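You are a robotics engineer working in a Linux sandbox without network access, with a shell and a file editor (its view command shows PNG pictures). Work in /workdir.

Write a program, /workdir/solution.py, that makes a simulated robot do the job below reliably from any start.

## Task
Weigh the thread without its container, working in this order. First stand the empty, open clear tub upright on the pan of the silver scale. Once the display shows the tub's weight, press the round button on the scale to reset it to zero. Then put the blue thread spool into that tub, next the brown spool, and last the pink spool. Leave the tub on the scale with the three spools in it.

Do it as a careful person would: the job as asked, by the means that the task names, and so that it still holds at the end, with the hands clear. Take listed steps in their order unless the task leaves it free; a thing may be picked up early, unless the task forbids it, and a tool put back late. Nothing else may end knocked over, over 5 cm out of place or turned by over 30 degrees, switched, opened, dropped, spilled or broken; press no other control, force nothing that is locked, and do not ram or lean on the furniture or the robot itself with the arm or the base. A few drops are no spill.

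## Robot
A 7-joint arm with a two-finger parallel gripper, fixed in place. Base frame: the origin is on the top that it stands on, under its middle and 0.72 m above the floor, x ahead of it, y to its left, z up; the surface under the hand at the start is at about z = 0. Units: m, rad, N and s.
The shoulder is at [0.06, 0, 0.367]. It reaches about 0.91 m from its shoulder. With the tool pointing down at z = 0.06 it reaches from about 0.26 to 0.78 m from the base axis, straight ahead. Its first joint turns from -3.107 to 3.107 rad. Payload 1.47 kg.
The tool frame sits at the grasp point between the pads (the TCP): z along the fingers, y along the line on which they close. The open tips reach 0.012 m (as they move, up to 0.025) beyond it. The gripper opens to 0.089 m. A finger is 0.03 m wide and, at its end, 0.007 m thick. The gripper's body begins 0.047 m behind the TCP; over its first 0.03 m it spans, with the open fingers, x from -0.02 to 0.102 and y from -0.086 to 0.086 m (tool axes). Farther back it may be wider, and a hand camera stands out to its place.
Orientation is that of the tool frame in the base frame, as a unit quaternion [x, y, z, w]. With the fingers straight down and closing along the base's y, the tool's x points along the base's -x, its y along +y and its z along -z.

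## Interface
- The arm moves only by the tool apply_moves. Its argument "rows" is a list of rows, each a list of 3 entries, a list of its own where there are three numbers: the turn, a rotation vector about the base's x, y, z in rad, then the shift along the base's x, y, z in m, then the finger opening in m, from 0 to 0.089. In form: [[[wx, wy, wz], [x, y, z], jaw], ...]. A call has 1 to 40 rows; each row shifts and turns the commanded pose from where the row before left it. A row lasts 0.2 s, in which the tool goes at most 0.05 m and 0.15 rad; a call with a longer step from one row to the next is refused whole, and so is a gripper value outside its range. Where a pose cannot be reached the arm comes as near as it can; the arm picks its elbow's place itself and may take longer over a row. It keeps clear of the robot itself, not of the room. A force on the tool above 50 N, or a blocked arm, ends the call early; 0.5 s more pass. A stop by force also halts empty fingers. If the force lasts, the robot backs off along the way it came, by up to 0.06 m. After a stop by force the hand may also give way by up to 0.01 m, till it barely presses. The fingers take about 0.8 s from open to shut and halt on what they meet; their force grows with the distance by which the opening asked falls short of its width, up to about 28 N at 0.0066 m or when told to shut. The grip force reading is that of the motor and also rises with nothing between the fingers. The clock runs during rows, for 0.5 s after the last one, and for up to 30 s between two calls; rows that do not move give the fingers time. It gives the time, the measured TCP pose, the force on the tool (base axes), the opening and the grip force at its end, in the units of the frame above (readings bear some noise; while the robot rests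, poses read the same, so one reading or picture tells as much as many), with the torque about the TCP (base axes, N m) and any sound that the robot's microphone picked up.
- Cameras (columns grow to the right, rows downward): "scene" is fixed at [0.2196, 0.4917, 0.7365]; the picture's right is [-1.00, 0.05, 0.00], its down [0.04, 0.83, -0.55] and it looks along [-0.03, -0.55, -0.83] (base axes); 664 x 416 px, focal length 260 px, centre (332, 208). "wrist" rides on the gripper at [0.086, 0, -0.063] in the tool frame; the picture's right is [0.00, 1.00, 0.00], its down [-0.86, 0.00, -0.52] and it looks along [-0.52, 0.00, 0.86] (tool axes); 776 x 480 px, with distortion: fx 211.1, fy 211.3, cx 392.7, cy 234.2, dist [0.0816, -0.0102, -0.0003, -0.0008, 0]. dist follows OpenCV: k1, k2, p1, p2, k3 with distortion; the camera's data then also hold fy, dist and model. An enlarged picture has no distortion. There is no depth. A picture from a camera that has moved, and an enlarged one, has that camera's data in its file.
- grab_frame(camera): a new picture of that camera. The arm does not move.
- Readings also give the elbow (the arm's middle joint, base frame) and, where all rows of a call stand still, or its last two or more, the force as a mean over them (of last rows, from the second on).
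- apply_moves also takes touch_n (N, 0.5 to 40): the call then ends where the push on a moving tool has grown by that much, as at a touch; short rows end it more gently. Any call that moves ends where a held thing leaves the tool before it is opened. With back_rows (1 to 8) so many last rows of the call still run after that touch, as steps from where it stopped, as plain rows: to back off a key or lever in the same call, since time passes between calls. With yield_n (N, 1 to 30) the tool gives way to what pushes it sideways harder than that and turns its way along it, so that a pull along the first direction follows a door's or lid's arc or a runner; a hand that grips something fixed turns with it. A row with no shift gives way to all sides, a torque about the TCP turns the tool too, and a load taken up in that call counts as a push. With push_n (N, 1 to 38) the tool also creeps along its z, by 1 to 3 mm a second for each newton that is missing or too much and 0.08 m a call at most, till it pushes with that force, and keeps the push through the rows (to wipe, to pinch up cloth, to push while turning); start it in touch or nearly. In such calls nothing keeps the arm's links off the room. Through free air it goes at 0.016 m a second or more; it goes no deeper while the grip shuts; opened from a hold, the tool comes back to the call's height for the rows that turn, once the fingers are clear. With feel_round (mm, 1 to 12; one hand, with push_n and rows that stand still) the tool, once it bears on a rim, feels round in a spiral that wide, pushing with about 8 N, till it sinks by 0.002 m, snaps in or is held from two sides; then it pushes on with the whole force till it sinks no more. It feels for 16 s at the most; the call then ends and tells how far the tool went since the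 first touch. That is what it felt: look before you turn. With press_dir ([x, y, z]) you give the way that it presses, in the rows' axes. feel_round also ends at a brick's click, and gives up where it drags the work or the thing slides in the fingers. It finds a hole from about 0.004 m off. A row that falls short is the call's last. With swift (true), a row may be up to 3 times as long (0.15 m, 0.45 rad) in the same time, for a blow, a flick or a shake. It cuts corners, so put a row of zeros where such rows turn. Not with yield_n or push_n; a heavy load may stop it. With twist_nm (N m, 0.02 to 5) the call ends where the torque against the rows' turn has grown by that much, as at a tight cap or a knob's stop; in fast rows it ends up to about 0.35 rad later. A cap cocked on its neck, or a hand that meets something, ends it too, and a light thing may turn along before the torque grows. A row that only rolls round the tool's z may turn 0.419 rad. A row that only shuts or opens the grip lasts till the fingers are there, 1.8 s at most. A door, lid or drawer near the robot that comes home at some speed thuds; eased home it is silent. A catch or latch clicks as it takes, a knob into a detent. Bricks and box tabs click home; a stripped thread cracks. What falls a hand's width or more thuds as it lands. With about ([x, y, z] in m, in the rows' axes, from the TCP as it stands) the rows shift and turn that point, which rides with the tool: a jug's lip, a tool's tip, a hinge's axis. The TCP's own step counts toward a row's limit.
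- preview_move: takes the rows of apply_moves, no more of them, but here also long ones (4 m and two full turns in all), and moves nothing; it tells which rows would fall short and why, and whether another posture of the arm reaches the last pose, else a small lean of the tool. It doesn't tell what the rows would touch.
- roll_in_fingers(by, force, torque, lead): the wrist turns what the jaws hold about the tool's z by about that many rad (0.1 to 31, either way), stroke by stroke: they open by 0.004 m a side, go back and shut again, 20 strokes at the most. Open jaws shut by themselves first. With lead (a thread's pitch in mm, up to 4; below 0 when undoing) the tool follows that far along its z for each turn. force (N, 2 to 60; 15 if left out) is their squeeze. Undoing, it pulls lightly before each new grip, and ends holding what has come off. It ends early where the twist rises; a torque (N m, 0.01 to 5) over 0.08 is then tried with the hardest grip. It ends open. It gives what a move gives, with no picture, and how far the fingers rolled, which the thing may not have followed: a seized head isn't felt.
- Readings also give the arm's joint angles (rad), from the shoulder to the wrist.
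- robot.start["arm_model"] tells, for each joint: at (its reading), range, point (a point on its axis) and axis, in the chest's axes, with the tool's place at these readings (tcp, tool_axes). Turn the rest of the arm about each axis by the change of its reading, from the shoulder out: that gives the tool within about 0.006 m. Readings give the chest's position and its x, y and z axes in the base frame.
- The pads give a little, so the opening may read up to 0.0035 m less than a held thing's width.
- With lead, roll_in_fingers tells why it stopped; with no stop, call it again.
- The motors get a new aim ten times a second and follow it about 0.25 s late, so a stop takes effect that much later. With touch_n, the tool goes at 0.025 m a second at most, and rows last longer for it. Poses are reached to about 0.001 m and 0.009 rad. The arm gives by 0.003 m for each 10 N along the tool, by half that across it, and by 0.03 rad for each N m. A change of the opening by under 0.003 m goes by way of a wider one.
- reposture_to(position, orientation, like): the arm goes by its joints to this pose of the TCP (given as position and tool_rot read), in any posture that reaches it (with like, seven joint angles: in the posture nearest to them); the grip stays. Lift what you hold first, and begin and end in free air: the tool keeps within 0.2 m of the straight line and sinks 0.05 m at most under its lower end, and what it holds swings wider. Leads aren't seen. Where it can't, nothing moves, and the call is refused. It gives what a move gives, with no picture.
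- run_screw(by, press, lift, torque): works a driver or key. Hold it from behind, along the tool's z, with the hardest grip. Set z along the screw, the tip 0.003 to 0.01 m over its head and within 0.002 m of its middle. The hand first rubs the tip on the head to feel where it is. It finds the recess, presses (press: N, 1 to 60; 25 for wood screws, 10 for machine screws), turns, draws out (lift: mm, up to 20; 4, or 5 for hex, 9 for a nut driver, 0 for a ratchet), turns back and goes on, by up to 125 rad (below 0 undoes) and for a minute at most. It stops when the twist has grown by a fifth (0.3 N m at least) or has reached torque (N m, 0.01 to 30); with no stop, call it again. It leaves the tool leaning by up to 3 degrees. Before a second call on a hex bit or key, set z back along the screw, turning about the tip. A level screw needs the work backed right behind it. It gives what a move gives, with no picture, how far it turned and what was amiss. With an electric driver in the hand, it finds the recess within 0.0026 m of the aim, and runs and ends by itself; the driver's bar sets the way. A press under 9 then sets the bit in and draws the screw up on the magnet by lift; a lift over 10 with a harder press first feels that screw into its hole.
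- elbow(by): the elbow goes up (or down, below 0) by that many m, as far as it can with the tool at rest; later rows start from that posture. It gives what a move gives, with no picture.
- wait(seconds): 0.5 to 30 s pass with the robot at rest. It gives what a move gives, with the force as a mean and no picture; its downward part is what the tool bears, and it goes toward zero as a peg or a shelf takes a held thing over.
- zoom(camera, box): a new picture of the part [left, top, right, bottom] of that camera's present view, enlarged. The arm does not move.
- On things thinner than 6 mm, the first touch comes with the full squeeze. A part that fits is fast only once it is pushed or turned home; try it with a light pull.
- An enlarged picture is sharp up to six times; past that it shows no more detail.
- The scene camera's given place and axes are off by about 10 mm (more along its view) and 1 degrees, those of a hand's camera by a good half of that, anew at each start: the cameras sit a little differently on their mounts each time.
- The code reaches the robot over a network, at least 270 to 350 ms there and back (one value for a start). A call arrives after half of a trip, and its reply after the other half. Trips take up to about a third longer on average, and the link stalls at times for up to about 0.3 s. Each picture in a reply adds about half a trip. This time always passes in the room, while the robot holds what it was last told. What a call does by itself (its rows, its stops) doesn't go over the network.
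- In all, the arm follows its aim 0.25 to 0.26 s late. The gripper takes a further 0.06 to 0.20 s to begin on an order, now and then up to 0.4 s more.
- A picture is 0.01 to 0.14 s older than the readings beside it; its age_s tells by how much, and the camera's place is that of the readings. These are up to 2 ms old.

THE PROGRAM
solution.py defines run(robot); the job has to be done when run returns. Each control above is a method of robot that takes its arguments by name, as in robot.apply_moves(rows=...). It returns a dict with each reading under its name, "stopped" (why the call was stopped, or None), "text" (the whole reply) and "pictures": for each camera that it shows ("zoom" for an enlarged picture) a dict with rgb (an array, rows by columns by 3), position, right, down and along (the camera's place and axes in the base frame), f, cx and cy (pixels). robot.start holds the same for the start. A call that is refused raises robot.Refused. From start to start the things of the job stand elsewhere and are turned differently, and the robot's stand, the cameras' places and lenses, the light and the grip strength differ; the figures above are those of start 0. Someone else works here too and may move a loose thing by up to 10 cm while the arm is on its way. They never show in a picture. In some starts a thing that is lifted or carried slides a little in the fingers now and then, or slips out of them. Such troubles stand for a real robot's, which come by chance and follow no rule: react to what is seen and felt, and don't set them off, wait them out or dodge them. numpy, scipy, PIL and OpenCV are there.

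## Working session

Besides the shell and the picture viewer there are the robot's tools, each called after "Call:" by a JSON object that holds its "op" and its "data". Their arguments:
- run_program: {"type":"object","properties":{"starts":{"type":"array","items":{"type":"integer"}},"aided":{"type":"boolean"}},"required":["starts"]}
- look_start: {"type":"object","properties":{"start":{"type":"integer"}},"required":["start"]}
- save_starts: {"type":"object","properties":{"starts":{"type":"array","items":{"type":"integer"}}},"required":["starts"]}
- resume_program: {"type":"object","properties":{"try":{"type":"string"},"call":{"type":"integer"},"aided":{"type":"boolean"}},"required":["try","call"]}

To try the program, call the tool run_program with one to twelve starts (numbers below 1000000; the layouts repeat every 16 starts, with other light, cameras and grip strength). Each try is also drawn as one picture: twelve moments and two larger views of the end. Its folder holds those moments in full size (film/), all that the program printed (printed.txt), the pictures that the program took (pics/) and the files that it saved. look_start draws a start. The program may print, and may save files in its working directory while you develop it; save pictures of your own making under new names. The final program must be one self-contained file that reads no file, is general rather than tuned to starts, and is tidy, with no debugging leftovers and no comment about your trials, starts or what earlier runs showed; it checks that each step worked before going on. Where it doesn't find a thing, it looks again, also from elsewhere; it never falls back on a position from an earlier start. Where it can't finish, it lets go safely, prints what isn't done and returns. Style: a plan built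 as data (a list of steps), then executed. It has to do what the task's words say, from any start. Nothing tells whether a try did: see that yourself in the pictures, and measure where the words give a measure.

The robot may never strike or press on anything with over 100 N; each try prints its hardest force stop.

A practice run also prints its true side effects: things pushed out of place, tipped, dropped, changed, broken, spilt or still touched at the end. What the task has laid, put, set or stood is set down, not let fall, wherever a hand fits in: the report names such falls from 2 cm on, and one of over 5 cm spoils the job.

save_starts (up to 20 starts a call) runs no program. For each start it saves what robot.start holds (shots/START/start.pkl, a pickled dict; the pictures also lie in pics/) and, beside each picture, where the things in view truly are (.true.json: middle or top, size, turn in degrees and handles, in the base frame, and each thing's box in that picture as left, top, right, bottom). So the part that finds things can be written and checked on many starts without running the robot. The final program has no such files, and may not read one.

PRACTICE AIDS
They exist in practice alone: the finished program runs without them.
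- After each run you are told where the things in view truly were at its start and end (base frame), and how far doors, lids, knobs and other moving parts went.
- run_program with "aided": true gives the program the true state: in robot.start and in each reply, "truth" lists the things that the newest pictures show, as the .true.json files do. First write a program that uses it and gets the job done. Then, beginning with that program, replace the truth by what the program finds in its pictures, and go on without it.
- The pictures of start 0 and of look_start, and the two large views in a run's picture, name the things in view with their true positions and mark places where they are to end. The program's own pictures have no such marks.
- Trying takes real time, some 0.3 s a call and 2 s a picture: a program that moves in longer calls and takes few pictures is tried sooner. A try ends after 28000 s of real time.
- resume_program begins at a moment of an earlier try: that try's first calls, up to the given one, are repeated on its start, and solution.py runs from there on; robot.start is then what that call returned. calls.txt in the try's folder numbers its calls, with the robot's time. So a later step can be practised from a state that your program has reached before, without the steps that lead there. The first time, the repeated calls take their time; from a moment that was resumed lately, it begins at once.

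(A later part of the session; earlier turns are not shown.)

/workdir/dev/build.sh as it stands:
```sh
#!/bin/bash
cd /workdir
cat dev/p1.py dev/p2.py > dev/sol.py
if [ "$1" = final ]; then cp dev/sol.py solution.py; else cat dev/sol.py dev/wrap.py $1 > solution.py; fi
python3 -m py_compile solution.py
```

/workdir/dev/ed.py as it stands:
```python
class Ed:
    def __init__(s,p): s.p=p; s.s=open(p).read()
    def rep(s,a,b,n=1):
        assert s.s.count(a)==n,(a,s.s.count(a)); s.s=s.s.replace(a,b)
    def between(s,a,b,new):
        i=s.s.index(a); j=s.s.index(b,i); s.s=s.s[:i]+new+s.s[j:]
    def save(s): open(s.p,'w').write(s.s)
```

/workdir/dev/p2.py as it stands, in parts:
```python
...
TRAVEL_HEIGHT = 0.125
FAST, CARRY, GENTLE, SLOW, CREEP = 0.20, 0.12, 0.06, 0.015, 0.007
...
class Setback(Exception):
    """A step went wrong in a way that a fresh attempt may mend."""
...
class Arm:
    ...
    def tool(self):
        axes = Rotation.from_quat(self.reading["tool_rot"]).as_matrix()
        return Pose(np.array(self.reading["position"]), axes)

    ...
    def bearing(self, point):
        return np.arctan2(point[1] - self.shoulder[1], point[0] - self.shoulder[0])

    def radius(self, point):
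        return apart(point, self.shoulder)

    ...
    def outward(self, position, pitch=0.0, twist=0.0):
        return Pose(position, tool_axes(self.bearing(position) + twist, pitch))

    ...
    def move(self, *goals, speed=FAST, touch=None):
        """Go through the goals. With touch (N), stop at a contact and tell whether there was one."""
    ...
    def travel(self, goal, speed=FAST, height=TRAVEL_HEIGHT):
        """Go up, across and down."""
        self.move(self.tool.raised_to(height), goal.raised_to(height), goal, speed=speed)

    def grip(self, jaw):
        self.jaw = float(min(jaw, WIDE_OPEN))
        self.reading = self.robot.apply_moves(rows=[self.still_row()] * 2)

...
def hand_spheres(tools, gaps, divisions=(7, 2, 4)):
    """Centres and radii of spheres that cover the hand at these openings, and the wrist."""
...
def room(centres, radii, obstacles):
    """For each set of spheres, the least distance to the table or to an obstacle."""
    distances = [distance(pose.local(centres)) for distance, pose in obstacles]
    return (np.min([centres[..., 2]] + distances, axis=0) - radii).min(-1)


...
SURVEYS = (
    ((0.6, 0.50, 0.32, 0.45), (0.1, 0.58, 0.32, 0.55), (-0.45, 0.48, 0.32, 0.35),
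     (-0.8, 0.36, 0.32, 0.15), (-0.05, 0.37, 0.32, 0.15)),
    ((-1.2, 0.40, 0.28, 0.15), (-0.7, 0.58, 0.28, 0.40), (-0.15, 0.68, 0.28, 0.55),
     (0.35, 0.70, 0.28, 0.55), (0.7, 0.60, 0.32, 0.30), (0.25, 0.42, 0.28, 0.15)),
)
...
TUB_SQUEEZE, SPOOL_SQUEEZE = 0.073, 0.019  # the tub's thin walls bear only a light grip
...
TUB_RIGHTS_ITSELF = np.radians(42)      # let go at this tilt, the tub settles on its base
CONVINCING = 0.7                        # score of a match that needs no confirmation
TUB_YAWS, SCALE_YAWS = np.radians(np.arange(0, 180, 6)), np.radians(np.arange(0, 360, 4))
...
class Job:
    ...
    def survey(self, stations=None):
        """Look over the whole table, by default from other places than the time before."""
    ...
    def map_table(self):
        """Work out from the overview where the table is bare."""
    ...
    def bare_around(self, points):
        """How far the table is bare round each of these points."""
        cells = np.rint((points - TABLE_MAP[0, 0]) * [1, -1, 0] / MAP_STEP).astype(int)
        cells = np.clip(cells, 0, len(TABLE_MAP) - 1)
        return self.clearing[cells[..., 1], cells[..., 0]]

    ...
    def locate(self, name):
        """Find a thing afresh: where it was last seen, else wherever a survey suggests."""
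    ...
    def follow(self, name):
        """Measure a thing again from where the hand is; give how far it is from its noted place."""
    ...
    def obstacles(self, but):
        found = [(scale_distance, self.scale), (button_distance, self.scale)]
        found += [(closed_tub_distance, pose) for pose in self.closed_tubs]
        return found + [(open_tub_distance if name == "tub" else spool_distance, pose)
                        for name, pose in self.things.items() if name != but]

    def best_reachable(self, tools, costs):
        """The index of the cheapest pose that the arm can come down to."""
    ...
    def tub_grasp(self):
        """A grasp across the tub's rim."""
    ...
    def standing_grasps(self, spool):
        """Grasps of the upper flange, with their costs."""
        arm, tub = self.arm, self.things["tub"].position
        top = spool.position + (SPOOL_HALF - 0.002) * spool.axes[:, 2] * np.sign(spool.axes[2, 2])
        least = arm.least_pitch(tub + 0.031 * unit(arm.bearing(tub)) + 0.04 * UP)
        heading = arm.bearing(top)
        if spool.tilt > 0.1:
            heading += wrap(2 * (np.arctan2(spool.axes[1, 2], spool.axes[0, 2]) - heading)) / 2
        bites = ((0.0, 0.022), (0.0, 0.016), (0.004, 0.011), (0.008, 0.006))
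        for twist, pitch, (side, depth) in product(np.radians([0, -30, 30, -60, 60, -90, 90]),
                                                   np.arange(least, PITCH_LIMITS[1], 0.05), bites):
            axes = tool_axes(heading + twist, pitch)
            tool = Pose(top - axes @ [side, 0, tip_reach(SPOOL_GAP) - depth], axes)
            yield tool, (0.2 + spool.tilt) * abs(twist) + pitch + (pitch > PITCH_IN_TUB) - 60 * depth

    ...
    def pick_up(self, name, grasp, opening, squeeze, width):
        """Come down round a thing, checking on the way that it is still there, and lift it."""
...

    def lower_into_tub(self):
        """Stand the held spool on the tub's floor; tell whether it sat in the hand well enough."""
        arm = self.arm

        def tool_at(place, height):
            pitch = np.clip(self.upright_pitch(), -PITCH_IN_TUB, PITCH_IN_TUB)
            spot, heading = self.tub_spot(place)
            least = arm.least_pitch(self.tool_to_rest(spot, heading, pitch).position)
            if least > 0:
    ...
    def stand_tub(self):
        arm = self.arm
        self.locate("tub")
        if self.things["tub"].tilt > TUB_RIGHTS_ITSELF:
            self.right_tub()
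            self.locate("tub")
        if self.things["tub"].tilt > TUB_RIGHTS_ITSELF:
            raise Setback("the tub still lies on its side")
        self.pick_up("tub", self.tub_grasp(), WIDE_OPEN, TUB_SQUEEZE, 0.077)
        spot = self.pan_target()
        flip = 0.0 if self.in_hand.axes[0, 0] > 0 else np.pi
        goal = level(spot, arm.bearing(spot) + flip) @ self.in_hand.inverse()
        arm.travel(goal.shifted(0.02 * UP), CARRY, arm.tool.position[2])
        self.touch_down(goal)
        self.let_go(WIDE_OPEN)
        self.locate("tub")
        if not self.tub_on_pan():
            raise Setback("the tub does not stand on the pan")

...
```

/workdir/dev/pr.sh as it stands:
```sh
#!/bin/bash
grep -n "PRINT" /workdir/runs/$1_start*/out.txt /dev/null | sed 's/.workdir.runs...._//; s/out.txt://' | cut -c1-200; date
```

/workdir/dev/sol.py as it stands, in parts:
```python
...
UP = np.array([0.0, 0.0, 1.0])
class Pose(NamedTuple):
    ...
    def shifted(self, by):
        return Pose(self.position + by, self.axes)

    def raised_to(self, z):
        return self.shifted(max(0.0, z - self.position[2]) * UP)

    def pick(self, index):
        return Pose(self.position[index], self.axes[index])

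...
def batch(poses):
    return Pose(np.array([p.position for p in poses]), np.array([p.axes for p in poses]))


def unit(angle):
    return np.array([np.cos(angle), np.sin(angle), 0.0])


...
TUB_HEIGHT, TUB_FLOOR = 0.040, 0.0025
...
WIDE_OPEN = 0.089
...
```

```bash
cd /workdir && cut -c1-1400 runs/024_start49/out.txt
```

```text
joints [-0.311, -0.197, -0.063, 2.922, -0.035, 0.414, 0.031] [ 0.3216 -0.1004  0.1363] [0.06  0.    0.367] 0.6488733245148455 0.24680618 0.07595939384834245
{'at': [1.29242, -0.44174, -0.88488, 2.32268, -0.37315, 1.13761, -2.52148], 'range': [[-3.05433, 3.05433], [-2.02458, 2.05949], [-3.05433, 3.05433], [-0.05236, 3.15905], [-3.05433, 3.05433], [-1.65806, 3.10669], [-3.05433, 3.05433]], 'point': [[0.06, 0.0, 0.0], [0.06, 0.0, 0.0], [0.0256, -0.1204, 0.2649], [0.0729, -0.1027, 0.2791], [0.367, 0.0726, 0.2009], [0.367, 0.0726, 0.2009], [0.4288, 0.1168, 0.1039]], 'axis': [[0.0, 0.0, 1.0], [-0.9615, 0.2749, 0.0], [-0.1175, -0.411, 0.904], [-0.4167, 0.8467, 0.3308], [0.7387, 0.5275, -0.4197], [-0.5812, 0.8138, -0.0001], [0.0001, 0.0, -1.0]], 'slides': [False, False, False, False, False, False, False], 'tcp': [0.4288, 0.1168, -0.0459], 'tool_axes': [[-1.0, -0.0001, -0.0001], [-0.0001, 1.0, 0.0], [0.0001, 0.0, -1.0]]}
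0 0 0 [0.18, 0.15, 0.15] would fall short: row 12 (row 12: the arm would meet the robot's body; short by 0.004 m and 0.0 rad; no clear posture reaches the last pose from here; it does with the tool turned by [-0.209, 0.14, 0.0] rad about the base axes)
0 -10 0 [0.139, 0.146, 0.143] would fall short: row 14 (row 14: the arm would meet the robot's body; short by 0.005 m and 0.0 rad; no clear posture reaches the last pose from here; it does with the tool turned by [-0.209, 0.14, 0.052] rad about the base axes)
0 -20 0 [0.098, 0.146, 0.139] would fall short: row 15 (row 15: the arm would meet the robot's body; short by 0.003 m and 0.0 rad; no clear posture reaches the last pose from here; it does with the tool turned by [-0.209, 0.14, 0.087] rad about the base axes)
0 -30 0 [0.09, 0.15, 0.131] would fall short: row 16 (row 16: the arm would meet the robot's body; short by 0.004 m and 0.0 rad; no clear posture reaches the last pose from here; it does with the tool turned by [-0.192, 0.122, 0.122] rad about the base axes)
45 0 0 [0.18, 0.131, 0.131] would fall short: row 16 (row 16: the arm would meet the robot's body; short by 0.003 m and 0.0 rad; no clear posture reaches the last pose from here; it does with the tool turned by [0.262, 0.052, 0.0] rad about the base axes)
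45 -15 0 [0.128, 0.128, 0.112] would fall short: row 17 (row 17: the arm would meet the robot's body; short by 0.006 m and 0.0 rad; no clear posture reaches the last pose from here; it does with the tool turned by [-0.052, 0.262, 0.0] rad about the base axes)
45 -30 0 [0.128, 0.128, 0.101] would fall short: row 19 (row 19: the arm would meet the robot's body; short by 0.006 m and 0.0 rad; no clear posture reaches the last pose from here; it does with the tool turned by [0.122, 0.209, -0.087] rad about the base axes)
90 0 0 [0.18, 0.169, 0.188] would fall short: row 21 (row 21: the arm would meet the robot's body; short by 0.006 m and 0.0 rad; no clear posture reaches the last pose from here; it does with the tool turned by [0.14, 0.209, 0.0] rad about the base axes)
90 20 0 [0.154, 0.172, 0.203] would fall short: row 21 (row 21: the arm would meet the robot's body; short by 0.003 m and 0.0 rad; no clear posture reaches the last pose from here; it does with the tool turned by [0.14, 0.209, 0.087] rad about the base axes)
90 -20 0 [0.157, 0.165, 0.169] would fall short: row 22 (row 22: the arm would meet the robot's body; short by 0.005 m and 0.0 rad; no clear posture reaches the last pose from here; it does with the tool turned by [0.14, 0.209, -0.087] rad about the base axes)
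90 35 0 [0.139, 0.184, 0.21] would fall short: row 22 (row 22: the arm would meet the robot's body; short by 0.006 m and 0.0 rad; no clear posture reaches the last pose from here; it does with the tool turned by [0.122, 0.175, 0.157] rad about the base axes)
90 -30 0 [0.146, 0.165, 0.161] would fall short: row 23 (row 23: the arm would meet the robot's body; short by 0.006 m and 0.0 rad; no clear posture reaches the last pose from here; it does with the tool turned by [0.122, 0.192, -0.122] rad about the base axes)
90 45 0 [0.139, 0.199, 0.217] would fall short: row 22 (row 22: the arm would meet the robot's body; short by 0.005 m and 0.0 rad; no clear posture reaches the last pose from here; it does with the tool turned by [0.105, 0.157, 0.192] rad about the base axes)
90 0 15 [0.139, 0.157, 0.161] would fall short: row 22 (row 22: the arm would meet the robot's body; short by 0.006 m and 0.0 rad; no clear posture reaches the last pose from here; it does with the tool turned by [0.14, 0.209, 0.0] rad about the base axes)
90 0 -15 [0.229, 0.188, 0.199] would fall short: row 21 (row 21: the arm would meet the robot's body; short by 0.005 m and 0.0 rad; no clear posture reaches the last pose from here; it does with the tool turned by [0.14, 0.209, 0.0] rad about the base axes)
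135 20 0 [0.12, 0.165, 0.184] would fall short: row 27 (row 27: the arm would meet the robot's body; short by 0.005 m and 0.0 rad; no clear posture reaches the last pose from here; it does with the tool turned by [-0.052, 0.244, 0.087] rad about the base axes)
135 35 0 [0.12, 0.169, 0.176] would fall short: row 29 (row 29: the arm would meet the robot's body; short by 0.004 m and 0.0 rad; no clear posture reaches the last pose from here; it does with the tool turned by [-0.035, 0.209, 0.157] rad about the base axes)
-90 35 0 [0.146, 0.165, 0.157] would fall short: row 26 (row 26: the arm would meet the robot's body; short by 0.007 m and 0.0 rad; no clear posture reaches the last pose from here; it does with the tool turned by [-0.209, 0.14, 0.0] rad about the base axes)
```

```bash
cd /workdir && PYTHONPATH=dev python3 - <<'E'
from ed import Ed
e=Ed('dev/p2.py')
e.rep('''    def lower_into_tub(self):''','''    def draw_tub_out(self):
        """Slide the tub away from the robot's foot, over bare table, with shut fingers inside it."""
        arm, tub = self.arm, self.things["tub"].position
        self.survey(SURVEYS[0])
        self.map_table()
        ways = np.array([unit(arm.bearing(tub) + aside) for aside in np.radians([0, -20, 20, -40, 40])])
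        way = ways[np.argmax(np.minimum(self.bare_around(tub + 0.13 * ways), 0.06))]
        tools, costs = [], []
        for ahead, pitch, twist in product((0, 0.008, 0.016), (0, -0.15, -0.3), (0, -0.8, 0.8)):
            tools.append(arm.outward(tub + ahead * way + 0.038 * UP, pitch, twist))
            costs.append(0.2 * abs(twist) + abs(pitch) - 20 * ahead)
        tools = batch(tools)
        free = room(*hand_spheres(tools, [0.0]), self.obstacles(None))
        inside = tools.pick(self.best_reachable(tools, np.where(free > 0.003, costs, np.inf)))
        arm.grip(0.0)
        arm.travel(inside.shifted(TUB_HEIGHT * UP))
        self.follow("tub")
        if arm.move(inside, speed=SLOW, touch=2.5):
            raise Setback("the hand met something on its way down")
        arm.move(inside.shifted(0.11 * way), speed=SLOW, touch=4.0)
        self.things["tub"] = self.things["tub"].shifted(0.1 * way)
        arm.move(arm.tool.shifted(-0.012 * way), speed=SLOW)
        arm.move(arm.tool.raised_to(TRAVEL_HEIGHT), speed=GENTLE)
        arm.grip(WIDE_OPEN)

    def lower_into_tub(self):''',1)
e.rep('''        self.pick_up("tub", self.tub_grasp(), WIDE_OPEN, TUB_SQUEEZE, 0.077)
''','''        try:
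            grasp = self.tub_grasp()
        except Setback:
            if arm.radius(self.things["tub"].position) > CLOSE_IN:
                raise
            self.draw_tub_out()
            self.locate("tub")
            grasp = self.tub_grasp()
        self.pick_up("tub", grasp, WIDE_OPEN, TUB_SQUEEZE, 0.077)
''',1)
e.rep('''CONVINCING = 0.7 ''','''CLOSE_IN = 0.28                         # within this radius the robot's foot may be in the way
CONVINCING = 0.7 ''',1)
e.rep('''        heading = arm.bearing(top)
        if spool.tilt''','''        if arm.radius(top) < CLOSE_IN:
            least = -0.3
        heading = arm.bearing(top)
        if spool.tilt''',1)
e.rep("(0.2 + spool.tilt) * abs(twist) + pitch + (pitch","(0.2 + spool.tilt) * abs(twist) + abs(pitch) + (pitch",1)
e.save()
E
bash dev/build.sh
```

```text
(no output)
```

Call:
{"op": "run_program", "data": {"starts": [49,52,55], "aided": true}}

```text
start 49: the program ran to its end; ended at 319 s after 159 calls; force stops 0; side effects: none; picture: runs/025_start49/film.png
truly, at the start (base frame, m): sorting tub middle [0.257, -0.129, 0.02], turned 47.0 degrees; scale pan top [0.333, 0.316, 0.018], turned 48.0 degrees; scale tare button middle [0.447, 0.287, 0.019], slid to -0.0 (shut 0.0, open 0.002); thread spool middle [0.533, 0.184, 0.022], turned 7.0 degrees; thread spool middle [0.581, 0.335, 0.022], turned 152.0 degrees; thread spool middle [0.397, 0.025, 0.022], turned -72.0 degrees; shirt button tub lid middle [0.255, 0.156, 0.039], turned 53.0 degrees; shirt button tub middle [0.255, 0.156, 0.02], turned 53.0 degrees; 11 mm shirt button middle [0.276, 0.154, 0.004], turned 94.0 degrees; 11 mm shirt button middle [0.265, 0.144, 0.004], turned 127.0 degrees; 11 mm shirt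 button middle [0.258, 0.133, 0.004], turned 49.0 degrees; 11 mm shirt button middle [0.263, 0.166, 0.004], turned 94.0 degrees; 11 mm shirt button middle [0.256, 0.155, 0.004], turned 111.0 degrees; 11 mm shirt button middle [0.253, 0.177, 0.004], turned 135.0 degrees; 11 mm shirt button middle [0.244, 0.147, 0.004], turned 45.0 degrees; scale middle [0.346, 0.304, 0.009], turned 48.0 degrees
truly, at the end (base frame, m): sorting tub middle [0.333, 0.317, 0.038], turned 139.0 degrees; scale pan top [0.333, 0.316, 0.018], turned 48.0 degrees; scale tare button middle [0.447, 0.287, 0.019], slid to -0.0 (shut 0.0, open 0.002); thread spool middle [0.312, 0.294, 0.042], turned 82.0 degrees; thread spool middle [0.334, 0.316, 0.042], turned 168.0 degrees; thread spool middle [0.354, 0.339, 0.042], turned -28.0 degrees; scale middle [0.346, 0.304, 0.009], turned 48.0 degrees; shirt button tub lid middle [0.255, 0.156, 0.039], turned 53.0 degrees; 11 mm shirt button middle [0.276, 0.154, 0.004], turned 94.0 degrees; shirt button tub middle [0.255, 0.156, 0.02], turned 53.0 degrees; 11 mm shirt button middle [0.263, 0.166, 0.004], turned 94.0 degrees; 11 mm shirt button middle [0.253, 0.177, 0.004], turned 135.0 degrees; 11 mm shirt button middle [0.265, 0.144, 0.004], turned 127.0 degrees; 11 mm shirt button middle [0.256, 0.155, 0.004], turned 111.0 degrees; 11 mm shirt button middle [0.242, 0.168, 0.004], turned 103.0 degrees; 11 mm shirt button middle [0.258, 0.133, 0.004], turned 49.0 degrees
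truly, parts that move: scale tare button slides from 0 (shut) to 2 (open) mm: -0 at the start, -0 to 1.4 on the way, -0 at the end

start 52: the program ran to its end; ended at 281 s after 142 calls; force stops 0; side effects: none; picture: runs/025_start52/film.png
truly, at the start (base frame, m): sorting tub middle [0.47, -0.203, 0.02], turned 116.0 degrees; scale pan top [0.333, 0.245, 0.018], turned 48.0 degrees; scale tare button middle [0.447, 0.217, 0.019], slid to -0.0 (shut 0.0, open 0.002); thread spool middle [0.615, 0.191, 0.022], turned -171.0 degrees; thread spool middle [0.661, 0.281, 0.022], turned -152.0 degrees; thread spool middle [0.416, -0.091, 0.022], turned 34.0 degrees; scale middle [0.347, 0.233, 0.009], turned 48.0 degrees; yellow lid middle [0.495, 0.424, 0.004], turned 49.0 degrees; shirt button tub lid middle [0.255, 0.085, 0.039], turned 53.0 degrees; shirt button tub middle [0.255, 0.085, 0.02], turned 53.0 degrees
truly, at the end (base frame, m): sorting tub middle [0.336, 0.245, 0.038], turned 132.0 degrees; scale pan top [0.333, 0.245, 0.018], turned 48.0 degrees; scale tare button middle [0.447, 0.217, 0.019], slid to -0.0 (shut 0.0, open 0.002); thread spool middle [0.312, 0.225, 0.042], turned -148.0 degrees; thread spool middle [0.335, 0.244, 0.042], turned -135.0 degrees; thread spool middle [0.356, 0.265, 0.042], turned 88.0 degrees; scale middle [0.347, 0.233, 0.009], turned 48.0 degrees; shirt button tub lid middle [0.255, 0.085, 0.039], turned 53.0 degrees; 11 mm shirt button middle [0.276, 0.083, 0.004], turned 94.0 degrees; shirt button tub middle [0.255, 0.085, 0.02], turned 53.0 degrees; 11 mm shirt button middle [0.263, 0.095, 0.004], turned 94.0 degrees; 11 mm shirt button middle [0.253, 0.107, 0.004], turned 135.0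 degrees; 11 mm shirt button middle [0.265, 0.073, 0.004], turned 127.0 degrees; 11 mm shirt button middle [0.256, 0.084, 0.004], turned 111.0 degrees; 11 mm shirt button middle [0.242, 0.097, 0.004], turned 103.0 degrees; 11 mm shirt button middle [0.258, 0.062, 0.004], turned 49.0 degrees
truly, parts that move: scale tare button slides from 0 (shut) to 2 (open) mm: -0 at the start, -0 to 1.5 on the way, -0 at the end

start 55: the program ran to its end; ended at 464 s after 232 calls; force stops 0; side effects: none; picture: runs/025_start55/film.png
truly, at the start (base frame, m): sorting tub middle [0.309, 0.084, 0.02], turned -55.0 degrees; scale pan top [0.709, 0.338, 0.018], turned 3.0 degrees; scale tare button middle [0.769, 0.237, 0.019], slid to -0.0 (shut 0.0, open 0.002); thread spool middle [0.82, 0.134, 0.022], turned -73.0 degrees; thread spool middle [0.896, 0.076, 0.022], turned -166.0 degrees; thread spool middle [0.634, 0.037, 0.022], turned 57.0 degrees; sorting tub lid middle [0.425, 0.235, 0.004], turned 84.0 degrees; shirt button tub lid middle [0.54, 0.28, 0.039], turned 8.0 degrees; shirt button tub middle [0.54, 0.28, 0.02], turned 8.0 degrees; hanging dark trousers middle [0.139, 0.676, 0.406], its own corners [[-0.073, 0.665, 0.147], [0.316, 0.665, 0.131], [0.29, 0.69, 0.159], [-0.01, 0.69, 0.158]], 5% lying open; floral offcut middle [0.253, 0.623, 0.001], its own corners [[-0.013, 0.638, 0.0], [0.073, 0.419, 0.0], [0.398, 0.514, 0.007], [0.331, 0.776, 0.0]], 66% lying open
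truly, at the end (base frame, m): sorting tub middle [0.704, 0.335, 0.038], turned -63.0 degrees; scale pan top [0.709, 0.338, 0.018], turned 3.0 degrees; scale tare button middle [0.769, 0.237, 0.019], slid to -0.0 (shut 0.0, open 0.002); thread spool middle [0.677, 0.32, 0.042], turned -56.0 degrees; thread spool middle [0.706, 0.336, 0.042], turned -144.0 degrees; thread spool middle [0.731, 0.348, 0.042], turned 80.0 degrees; scale middle [0.71, 0.32, 0.009], turned 3.0 degrees; shirt button tub lid middle [0.54, 0.28, 0.039], turned 8.0 degrees; 11 mm shirt button middle [0.554, 0.264, 0.004], turned 49.0 degrees; shirt button tub middle [0.54, 0.28, 0.02], turned 8.0 degrees; 11 mm shirt button middle [0.553, 0.281, 0.004], turned 49.0 degrees; 11 mm shirt button middle [0.554, 0.297, 0.004], turned 90.0 degrees; 11 mm shirt button middle [0.539, 0.264, 0.004], turned 82.0 degrees; 11 mm shirt button middle [0.541, 0.278, 0.004], turned 66.0 degrees; 11 mm shirt button middle [0.539, 0.298, 0.004], turned 58.0 degrees; 11 mm shirt button middle [0.526, 0.262, 0.004], turned 4.0 degrees
truly, parts that move: scale tare button slides from 0 (shut) to 2 (open) mm: -0 at the start, -0 to 1.5 on the way, -0 at the end; top left notions cabinet drawer slides from 0 (shut) to 125 (open) mm: 0 at the start, 0 to 0 on the way, 0 at the end
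```

```bash
cd /workdir && bash dev/pr.sh 025; grep -n "recognise_tub" runs/025_start49/out.txt | head -5 | cut -c1-200; sed -n 118,200p runs/023_start52/calls.txt | tr '\n' ';'; ls runs/023_start52/pics/*.png | sed 's/.*\///' | tr '\n' ' '; cat runs/023_start52/pics/021_zoom.json
```

```text
start49/118:PRINT put the blue spool into the tub: something is no longer where it was
start55/291:PRINT put the pink spool into the tub: the spool met something above the tub's floor
start55/348:PRINT put the pink spool into the tub: the spool met something above the tub's floor
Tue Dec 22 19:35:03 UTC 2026
61: # recognise_tub ((V11, V12), [ 0.2558 -0.1269  0.    ], 0.150) -> <[ 0.2564 -0.1288  0.    ] y136 t0> ERR [-0.6  0.2  0. ] tilt 0 0.7s
89: # recognise_tub ((V15, V16), [0.3326 0.3161 0.018 ], 0.150) -> <[0.332  0.3172 0.018 ] y48 t0> ERR [ 0.   0.2 -0. ] tilt 0 0.7s
130: # recognise_tub ((V23, V24), [0.332  0.3172 0.018 ], 0.150) -> <[0.3323 0.3169 0.018 ] y49 t0> ERR [ 0.3 -0.1  0. ] tilt 0 0.7s
204: # recognise_tub ((V33, V34), [0.3311 0.3168 0.018 ], 0.150) -> <[0.3328 0.3175 0.018 ] y48 t0> ERR [-0.2  0.5 -0. ] tilt 0 0.6s
250: # recognise_tub ((V41, V42), [0.3336 0.3168 0.018 ], 0.150) -> <[0.3328 0.3176 0.018 ] y48 t0> ERR [-0.2  0.6 -0. ] tilt 0 1.0s
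118 237.1 s zoom;119 239.7 s apply_moves;120 241.8 s apply_moves;121 245.6 s apply_moves;122 245.9 s zoom;123 246.6 s zoom;124 251.2 s apply_moves;125 252.8 s apply_moves;126 253.2 s zoom;127 259.5 s apply_moves;128 262.2 s apply_moves;129 263.8 s apply_moves;130 265.5 s apply_moves;131 268.2 s apply_moves;132 269.2 s apply_moves;133 271.1 s apply_moves;134 273.7 s apply_moves;135 274.1 s zoom;136 276.5 s apply_moves;137 276.9 s zoom;138 283.1 s apply_moves;139 283.4 s zoom;140 285.7 s apply_moves;141 286.0 s zoom;142 287.7 s preview_move;143 290.1 s apply_moves;144 290.4 s zoom;145 292.4 s apply_moves;146 295.8 s apply_moves;147 296.1 s zoom;148 298.8 s apply_moves;149 300.8 s apply_moves;150 304.7 s apply_moves;151 305.0 s zoom;152 305.6 s zoom;153 310.3 s apply_moves;154 311.8 s apply_moves;155 312.2 s zoom;156 318.6 s apply_moves;157 321.2 s apply_moves;158 322.8 s apply_moves;159 324.4 s apply_moves;160 327.1 s apply_moves;161 328.2 s apply_moves;162 330.5 s apply_moves;163 332.5 s apply_moves;164 332.9 s preview_move;165 335.0 s apply_moves;166 336.2 s reposture_to;167 339.7 s apply_moves;168 340.0 s zoom;169 342.2 s apply_moves;170 342.6 s zoom;171 349.1 s apply_moves;172 349.5 s zoom;173 351.7 s apply_moves;174 352.0 s zoom;175 353.9 s preview_move;176 356.3 s apply_moves;177 356.7 s zoom;178 358.6 s apply_moves;179 362.1 s apply_moves;180 362.4 s zoom;181 365.1 s apply_moves;182 367.1 s apply_moves;183 371.0 s apply_moves;184 371.3 s zoom;185 371.9 s zoom;186 376.6 s apply_moves;187 378.2 s apply_moves;188 378.6 s zoom;189 384.8 s apply_moves;190 387.5 s apply_moves;191 389.5 s apply_moves;192 390.9 s apply_moves;193 393.6 s apply_moves;194 394.7 s apply_moves;195 396.6 s apply_moves;196 399.2 s apply_moves;197 399.6 s zoom;198 401.9 s apply_moves;199 402.3 s zoom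;200 408.4 s apply_moves;000_scene.png 000_wrist.png 001_wrist.png 008_wrist.png 011_wrist.png 013_wrist.png 016_wrist.png 018_wrist.png 021_zoom.png 023_zoom.png 026_zoom.png 028_zoom.png 031_zoom.png 034_zoom.png 036_zoom.png 040_zoom.png 044_zoom.png 055_zoom.png 058_zoom.png 060_zoom.png 064_zoom.png 073_zoom.png 075_zoom.png 078_zoom.png 081_zoom.png 085_zoom.png 090_zoom.png 091_zoom.png 101_zoom.png 103_zoom.png 106_zoom.png 108_zoom.png 111_zoom.png 115_zoom.png 120_zoom.png 121_zoom.png 130_zoom.png 133_zoom.png 135_zoom.png 137_zoom.png 141_zoom.png 144_zoom.png 149_zoom.png 150_zoom.png 153_zoom.png 164_zoom.png 166_zoom.png 168_zoom.png 170_zoom.png 174_zoom.png 177_zoom.png 181_zoom.png 182_zoom.png 186_zoom.png 200_zoom.png 203_zoom.png 205_zoom.png 207_zoom.png 210_zoom.png 214_zoom.png 218_zoom.png 219_zoom.png 223_zoom.png 233_zoom.png 235_zoom.png 237_zoom.png 239_zoom.png 242_zoom.png 246_zoom.png 250_zoom.png 251_zoom.png 254_zoom.png 264_zoom.png 266_zoom.png 269_zoom.png 271_zoom.png 274_zoom.png 282_zoom.png 284_zoom.png 287_zoom.png 289_zoom.png 291_zoom.png 293_zoom.png 296_zoom.png 299_zoom.png 304_zoom.png 305_zoom.png 308_zoom.png 318_zoom.png 320_zoom.png 322_zoom.png 324_zoom.png 327_zoom.png 330_zoom.png 335_zoom.png 336_zoom.png 344_zoom.png 346_zoom.png 348_zoom.png 350_zoom.png 353_zoom.png {"position": [0.3861, 0.258, 0.2625], "right": [0.6254, -0.7803, -0.0052], "down": [-0.6666, -0.5376, 0.5163], "along": [-0.4056, -0.3194, -0.8564], "f": 359.5, "cx": 391.7, "cy": 341.6, "age_s": 0.036}
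```

```bash
cd /workdir && python3 - <<'E'
import cv2,numpy as np
names=['101','103','115','120','121','130','149','150','153','181','182','186']
ims=[]
for n in names:
    im=cv2.imread(f'runs/023_start52/pics/{n}_zoom.png'); im=cv2.resize(im,(400,400)); cv2.putText(im,n,(5,20),0,0.7,(0,0,255),2); ims.append(im)
cv2.imwrite('pics/m52.png',np.vstack([np.hstack(ims[i:i+4]) for i in range(0,12,4)]))
E
sed -n 262,292p runs/025_start55/out.txt | cut -c1-230; echo; sed -n 328,349p runs/025_start55/out.txt | cut -c1-230; echo; grep -n "choose_places\|measure_in_hand" runs/025_start55/out.txt | cut -c1-200
```

```text
 # recognise_spool (pink, (V43, V44), [0.6336 0.0359 0.0207]) -> <[0.634  0.0359 0.0212] y0 t0> ERR [ 0.  -1.1 -0.8] tilt 0 0.3s
 # inspect (pink, [0.6336 0.0359 0.0207]) -> {'pink'}  0.4s
preview every row is in reach
 # spool_grasp (pink) -> (<[0.6335 0.0359 0.0435] y4 t11>, 0.052)  0.4s
apply 283.4 8  [0.6347, 0.0363, 0.0787] [ 4. 11.  0.] 0.0521 0.0 [-0.   0.7  0.1  2.  -0.1  0.3  0.1]  
 # fit_spool ((V45), pink, <[0.634  0.0359 0.0212] y0 t0>) -> (<[0.6345 0.0358 0.0212] y1 t0>, 0.653, 1.236)  0.2s
 # follow (pink) -> [ 0.0005 -0.0001  0.    ] ERR [ 0.5 -1.2 -0.8] tilt 0 0.2s
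apply 285.4 3  [0.6339, 0.0357, 0.08] [ 4. 11. -0.] 0.0521 0.0 [-0.   0.6  0.1  2.  -0.2  0.3  0.1]  
apply 289.2 15 2.5 [0.6339, 0.0343, 0.0431] [ 4. 11.  0.] 0.0521 0.0 [-0.   0.7  0.1  2.  -0.2  0.3  0.1]  
 # fit_spool ((V46), pink, <[0.6345 0.0358 0.0212] y1 t0>) -> (<[0.6346 0.0357 0.0212] y-0 t0>, 0.725, 1.145)  0.2s
 # follow (pink) -> [ 0.0001 -0.0001  0.    ] ERR [ 0.6 -1.3 -0.8] tilt 0 0.2s
apply 292.2 2  [0.6339, 0.0343, 0.0431] [ 3. 11.  0.] 0.0276 27.9 [-0.   0.7  0.1  2.  -0.2  0.3  0.1]  
apply 294.2 6  [0.6334, 0.0342, 0.1241] [ 4. 11.  0.] 0.0276 27.5 [-0.1  0.5  0.1  2.  -0.1  0.4  0.1]  
apply 297.8 14  [0.7351, 0.2687, 0.1229] [28. 11.  0.] 0.0276 27.4 [ 0.3  1.   0.2  1.1 -0.2  0.8 -0. ]  
 # fit_level ((V47), arr(192, 6), <[0.7029 0.3324 0.018 ] y27 t0>) -> (<[0.7027 0.3322 0.018 ] y27 t0>, 0.872)  0.1s
 # follow (tub) -> [-0.0002 -0.0002  0.    ] ERR [ 0.7 -1.8 -0. ] tilt 0 0.1s
 # fit_spool ((V48), pink, <[0.7353 0.2703 0.101 ] y24 t0>) -> (<[0.7349 0.2674 0.0997] y24 t0>, 0.721, 0.934)  0.2s
 # fit_spool ((V48), pink, <[0.7353 0.2703 0.101 ] y24 t0>) -> (<[0.7351 0.2674 0.1001] y24 t1>, 0.725, 0.965)  0.0s
 # fit_spool ((V48), pink, <[0.7353 0.2703 0.101 ] y23 t28>) -> (<[0.735  0.2674 0.1001] y24 t1>, 0.726, 0.965)  0.0s
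 # fit_spool ((V48), pink, <[0.7353 0.2703 0.101 ] y23 t29>) -> (<[0.735  0.2674 0.1001] y24 t1>, 0.726, 0.965)  0.0s
 # measure_in_hand () -> None <[-0.0052  0.0011  0.0226] y4 t11>ERR [-0.1 -1.6 -1.3] tilt 0 0.3s
 # choose_places () -> ([0.034 0.    0.   ], [0.032 0.    0.   ], [0.032 0.    0.   ])  0.3s
apply 302.9 14  [0.7333, 0.3494, 0.1133] [27. 11. -0.] 0.0276 27.5 [ 0.4  1.2  0.2  0.8 -0.2  1.   0.1]  
apply 306.3 17 2.0 [0.7325, 0.3483, 0.0799] [27. 11. -0.] 0.0276 27.4 [ 0.4  1.3  0.2  0.8 -0.2  0.9  0.1] stopped in row 13: the force on the tool changed b 
 # fit_spool ((V49), pink, <[0.7322 0.3469 0.0567] y23 t0>) -> (<[0.7333 0.3471 0.0579] y23 t0>, 0.743, 0.953)  0.2s
 # fit_spool ((V49), pink, <[0.7322 0.3469 0.0567] y23 t0>) -> (<[0.7337 0.3474 0.0598] y23 t2>, 0.743, 0.988)  0.0s
 # fit_spool ((V49), pink, <[0.7322 0.3469 0.0567] y23 t29>) -> (<[0.7337 0.3474 0.0598] y23 t2>, 0.743, 0.974)  0.0s
 # fit_spool ((V49), pink, <[0.7322 0.3469 0.0567] y23 t29>) -> (<[0.7337 0.3474 0.0598] y23 t2>, 0.743, 0.988)  0.0s
 # measure_in_hand () -> None <[-0.0052  0.0011  0.0226] y4 t11>ERR [-0.8 -1.1 -1.3] tilt 0 0.3s
PRINT put the pink spool into the tub: the spool met something above the tub's floor
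apply 312.9 25  [0.6334, 0.0342, 0.0681] [ 4. 11.  0.] 0.0276 27.6 [-0.   0.7  0.1  2.  -0.1  0.3  0.1]  

 # fit_spool ((V55), pink, <[0.6349 0.0334 0.0211] y-2 t0>) -> (<[0.6349 0.0333 0.0211] y-1 t0>, 0.726, 1.115)  0.1s
 # follow (pink) -> [ 0.     -0.0001  0.    ] ERR [ 0.9 -1.7 -0.9] tilt 0 0.2s
apply 352.5 2  [0.635, 0.0339, 0.0434] [ 3. 11. -0.] 0.0275 28.1 [ 0.   0.7  0.   2.  -0.1  0.2  0.1]  
apply 354.5 6  [0.6343, 0.0338, 0.1243] [ 3. 11. -0.] 0.0275 27.5 [ 0.   0.5  0.1  2.  -0.1  0.4  0. ]  
apply 358.1 14  [0.7359, 0.2714, 0.123] [27. 11.  0.] 0.0275 27.5 [ 0.3  1.   0.2  1.1 -0.1  0.8 -0. ]  
 # fit_level ((V56), arr(192, 6), <[0.7033 0.3331 0.018 ] y27 t0>) -> (<[0.7032 0.3327 0.018 ] y27 t0>, 0.855)  0.0s
 # follow (tub) -> [-0.     -0.0004  0.    ] ERR [ 1.2 -1.3 -0. ] tilt 0 0.1s
 # fit_spool ((V57), pink, <[0.736  0.271  0.1007] y23 t0>) -> (<[0.7351 0.2696 0.0998] y23 t0>, 0.741, 0.965)  0.2s
 # fit_spool ((V57), pink, <[0.736  0.271  0.1007] y23 t0>) -> (<[0.7352 0.2696 0.1003] y23 t1>, 0.751, 1.013)  0.1s
 # fit_spool ((V57), pink, <[0.736  0.271  0.1007] y22 t29>) -> (<[0.7352 0.2697 0.1003] y23 t1>, 0.751, 0.998)  0.1s
 # fit_spool ((V57), pink, <[0.736  0.271  0.1007] y22 t29>) -> (<[0.7352 0.2696 0.1003] y23 t1>, 0.751, 0.998)  0.1s
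 # measure_in_hand () -> None <[-0.0045  0.0005  0.0219] y4 t11>ERR [-0.   0.  -0.3] tilt 0 0.4s
 # choose_places () -> ([0.034 0.    0.   ], [0.032 0.    0.   ], [0.032 0.    0.   ])  0.4s
apply 363.4 14  [0.7318, 0.3483, 0.112] [27. 11. -0.] 0.0275 27.5 [ 0.4  1.2  0.1  0.8 -0.2  0.9  0.1]  
apply 366.7 16 2.0 [0.7331, 0.3482, 0.0793] [27. 11. -0.] 0.0275 27.7 [ 0.4  1.3  0.1  0.8 -0.2  0.9  0.1] stopped in row 13: the force on the tool changed b 
 # fit_spool ((V58), pink, <[0.7332 0.3476 0.057 ] y23 t0>) -> (<[0.7328 0.3466 0.0569] y23 t0>, 0.738, 0.961)  0.2s
 # fit_spool ((V58), pink, <[0.7332 0.3476 0.057 ] y23 t0>) -> (<[0.7325 0.3465 0.057 ] y23 t1>, 0.753, 1.016)  0.1s
 # fit_spool ((V58), pink, <[0.7332 0.3476 0.057 ] y22 t29>) -> (<[0.7325 0.3465 0.0569] y23 t1>, 0.754, 1.016)  0.1s
 # fit_spool ((V58), pink, <[0.7332 0.3476 0.057 ] y22 t29>) -> (<[0.7325 0.3465 0.057 ] y23 t1>, 0.753, 1.016)  0.0s
 # measure_in_hand () -> None <[-0.0045  0.0005  0.0219] y4 t11>ERR [ 0.2 -0.4 -1. ] tilt 0 0.4s
PRINT put the pink spool into the tub: the spool met something above the tub's floor
apply 373.3 25  [0.6339, 0.0334, 0.0693] [ 3. 11.  0.] 0.0275 27.4 [ 0.   0.7  0.   2.  -0.1  0.3  0. ]  

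151: # measure_in_hand () -> None <[-0.0044 -0.0009  0.0225] y12 t16>ERR [ 0.4  0.7 -0.7] tilt 1 0.2s
152: # choose_places () -> ([0. 0. 0.], [0. 0. 0.], [-0.0315  0.      0.    ])  0.2s
194: # measure_in_hand () -> None <[-0.0146  0.0016  0.0163] y8 t48>ERR [-0.4 -1.7 -1.1] tilt 0 0.2s
234: # measure_in_hand () -> None <[-0.0092  0.0016  0.0292] y10 t10>ERR [-3.9 -3.3 -7.6] tilt 1 0.3s
235: # choose_places () -> ([0.01 0.   0.  ], [0.004 0.    0.   ], [-0.0025  0.      0.    ])  0.2s
282: # measure_in_hand () -> None <[-0.0052  0.0011  0.0226] y4 t11>ERR [-0.1 -1.6 -1.3] tilt 0 0.3s
283: # choose_places () -> ([0.034 0.    0.   ], [0.032 0.    0.   ], [0.032 0.    0.   ])  0.3s
290: # measure_in_hand () -> None <[-0.0052  0.0011  0.0226] y4 t11>ERR [-0.8 -1.1 -1.3] tilt 0 0.3s
339: # measure_in_hand () -> None <[-0.0045  0.0005  0.0219] y4 t11>ERR [-0.   0.  -0.3] tilt 0 0.4s
340: # choose_places () -> ([0.034 0.    0.   ], [0.032 0.    0.   ], [0.032 0.    0.   ])  0.4s
347: # measure_in_hand () -> None <[-0.0045  0.0005  0.0219] y4 t11>ERR [ 0.2 -0.4 -1. ] tilt 0 0.4s
400: # measure_in_hand () -> None <[-0.0023 -0.0002  0.0211] y5 t11>ERR [-0.1  1.2 -0.4] tilt 0 0.4s
401: # choose_places () -> ([0.034 0.    0.   ], [0.032 0.    0.   ], [0.032 0.    0.   ])  0.4s
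```

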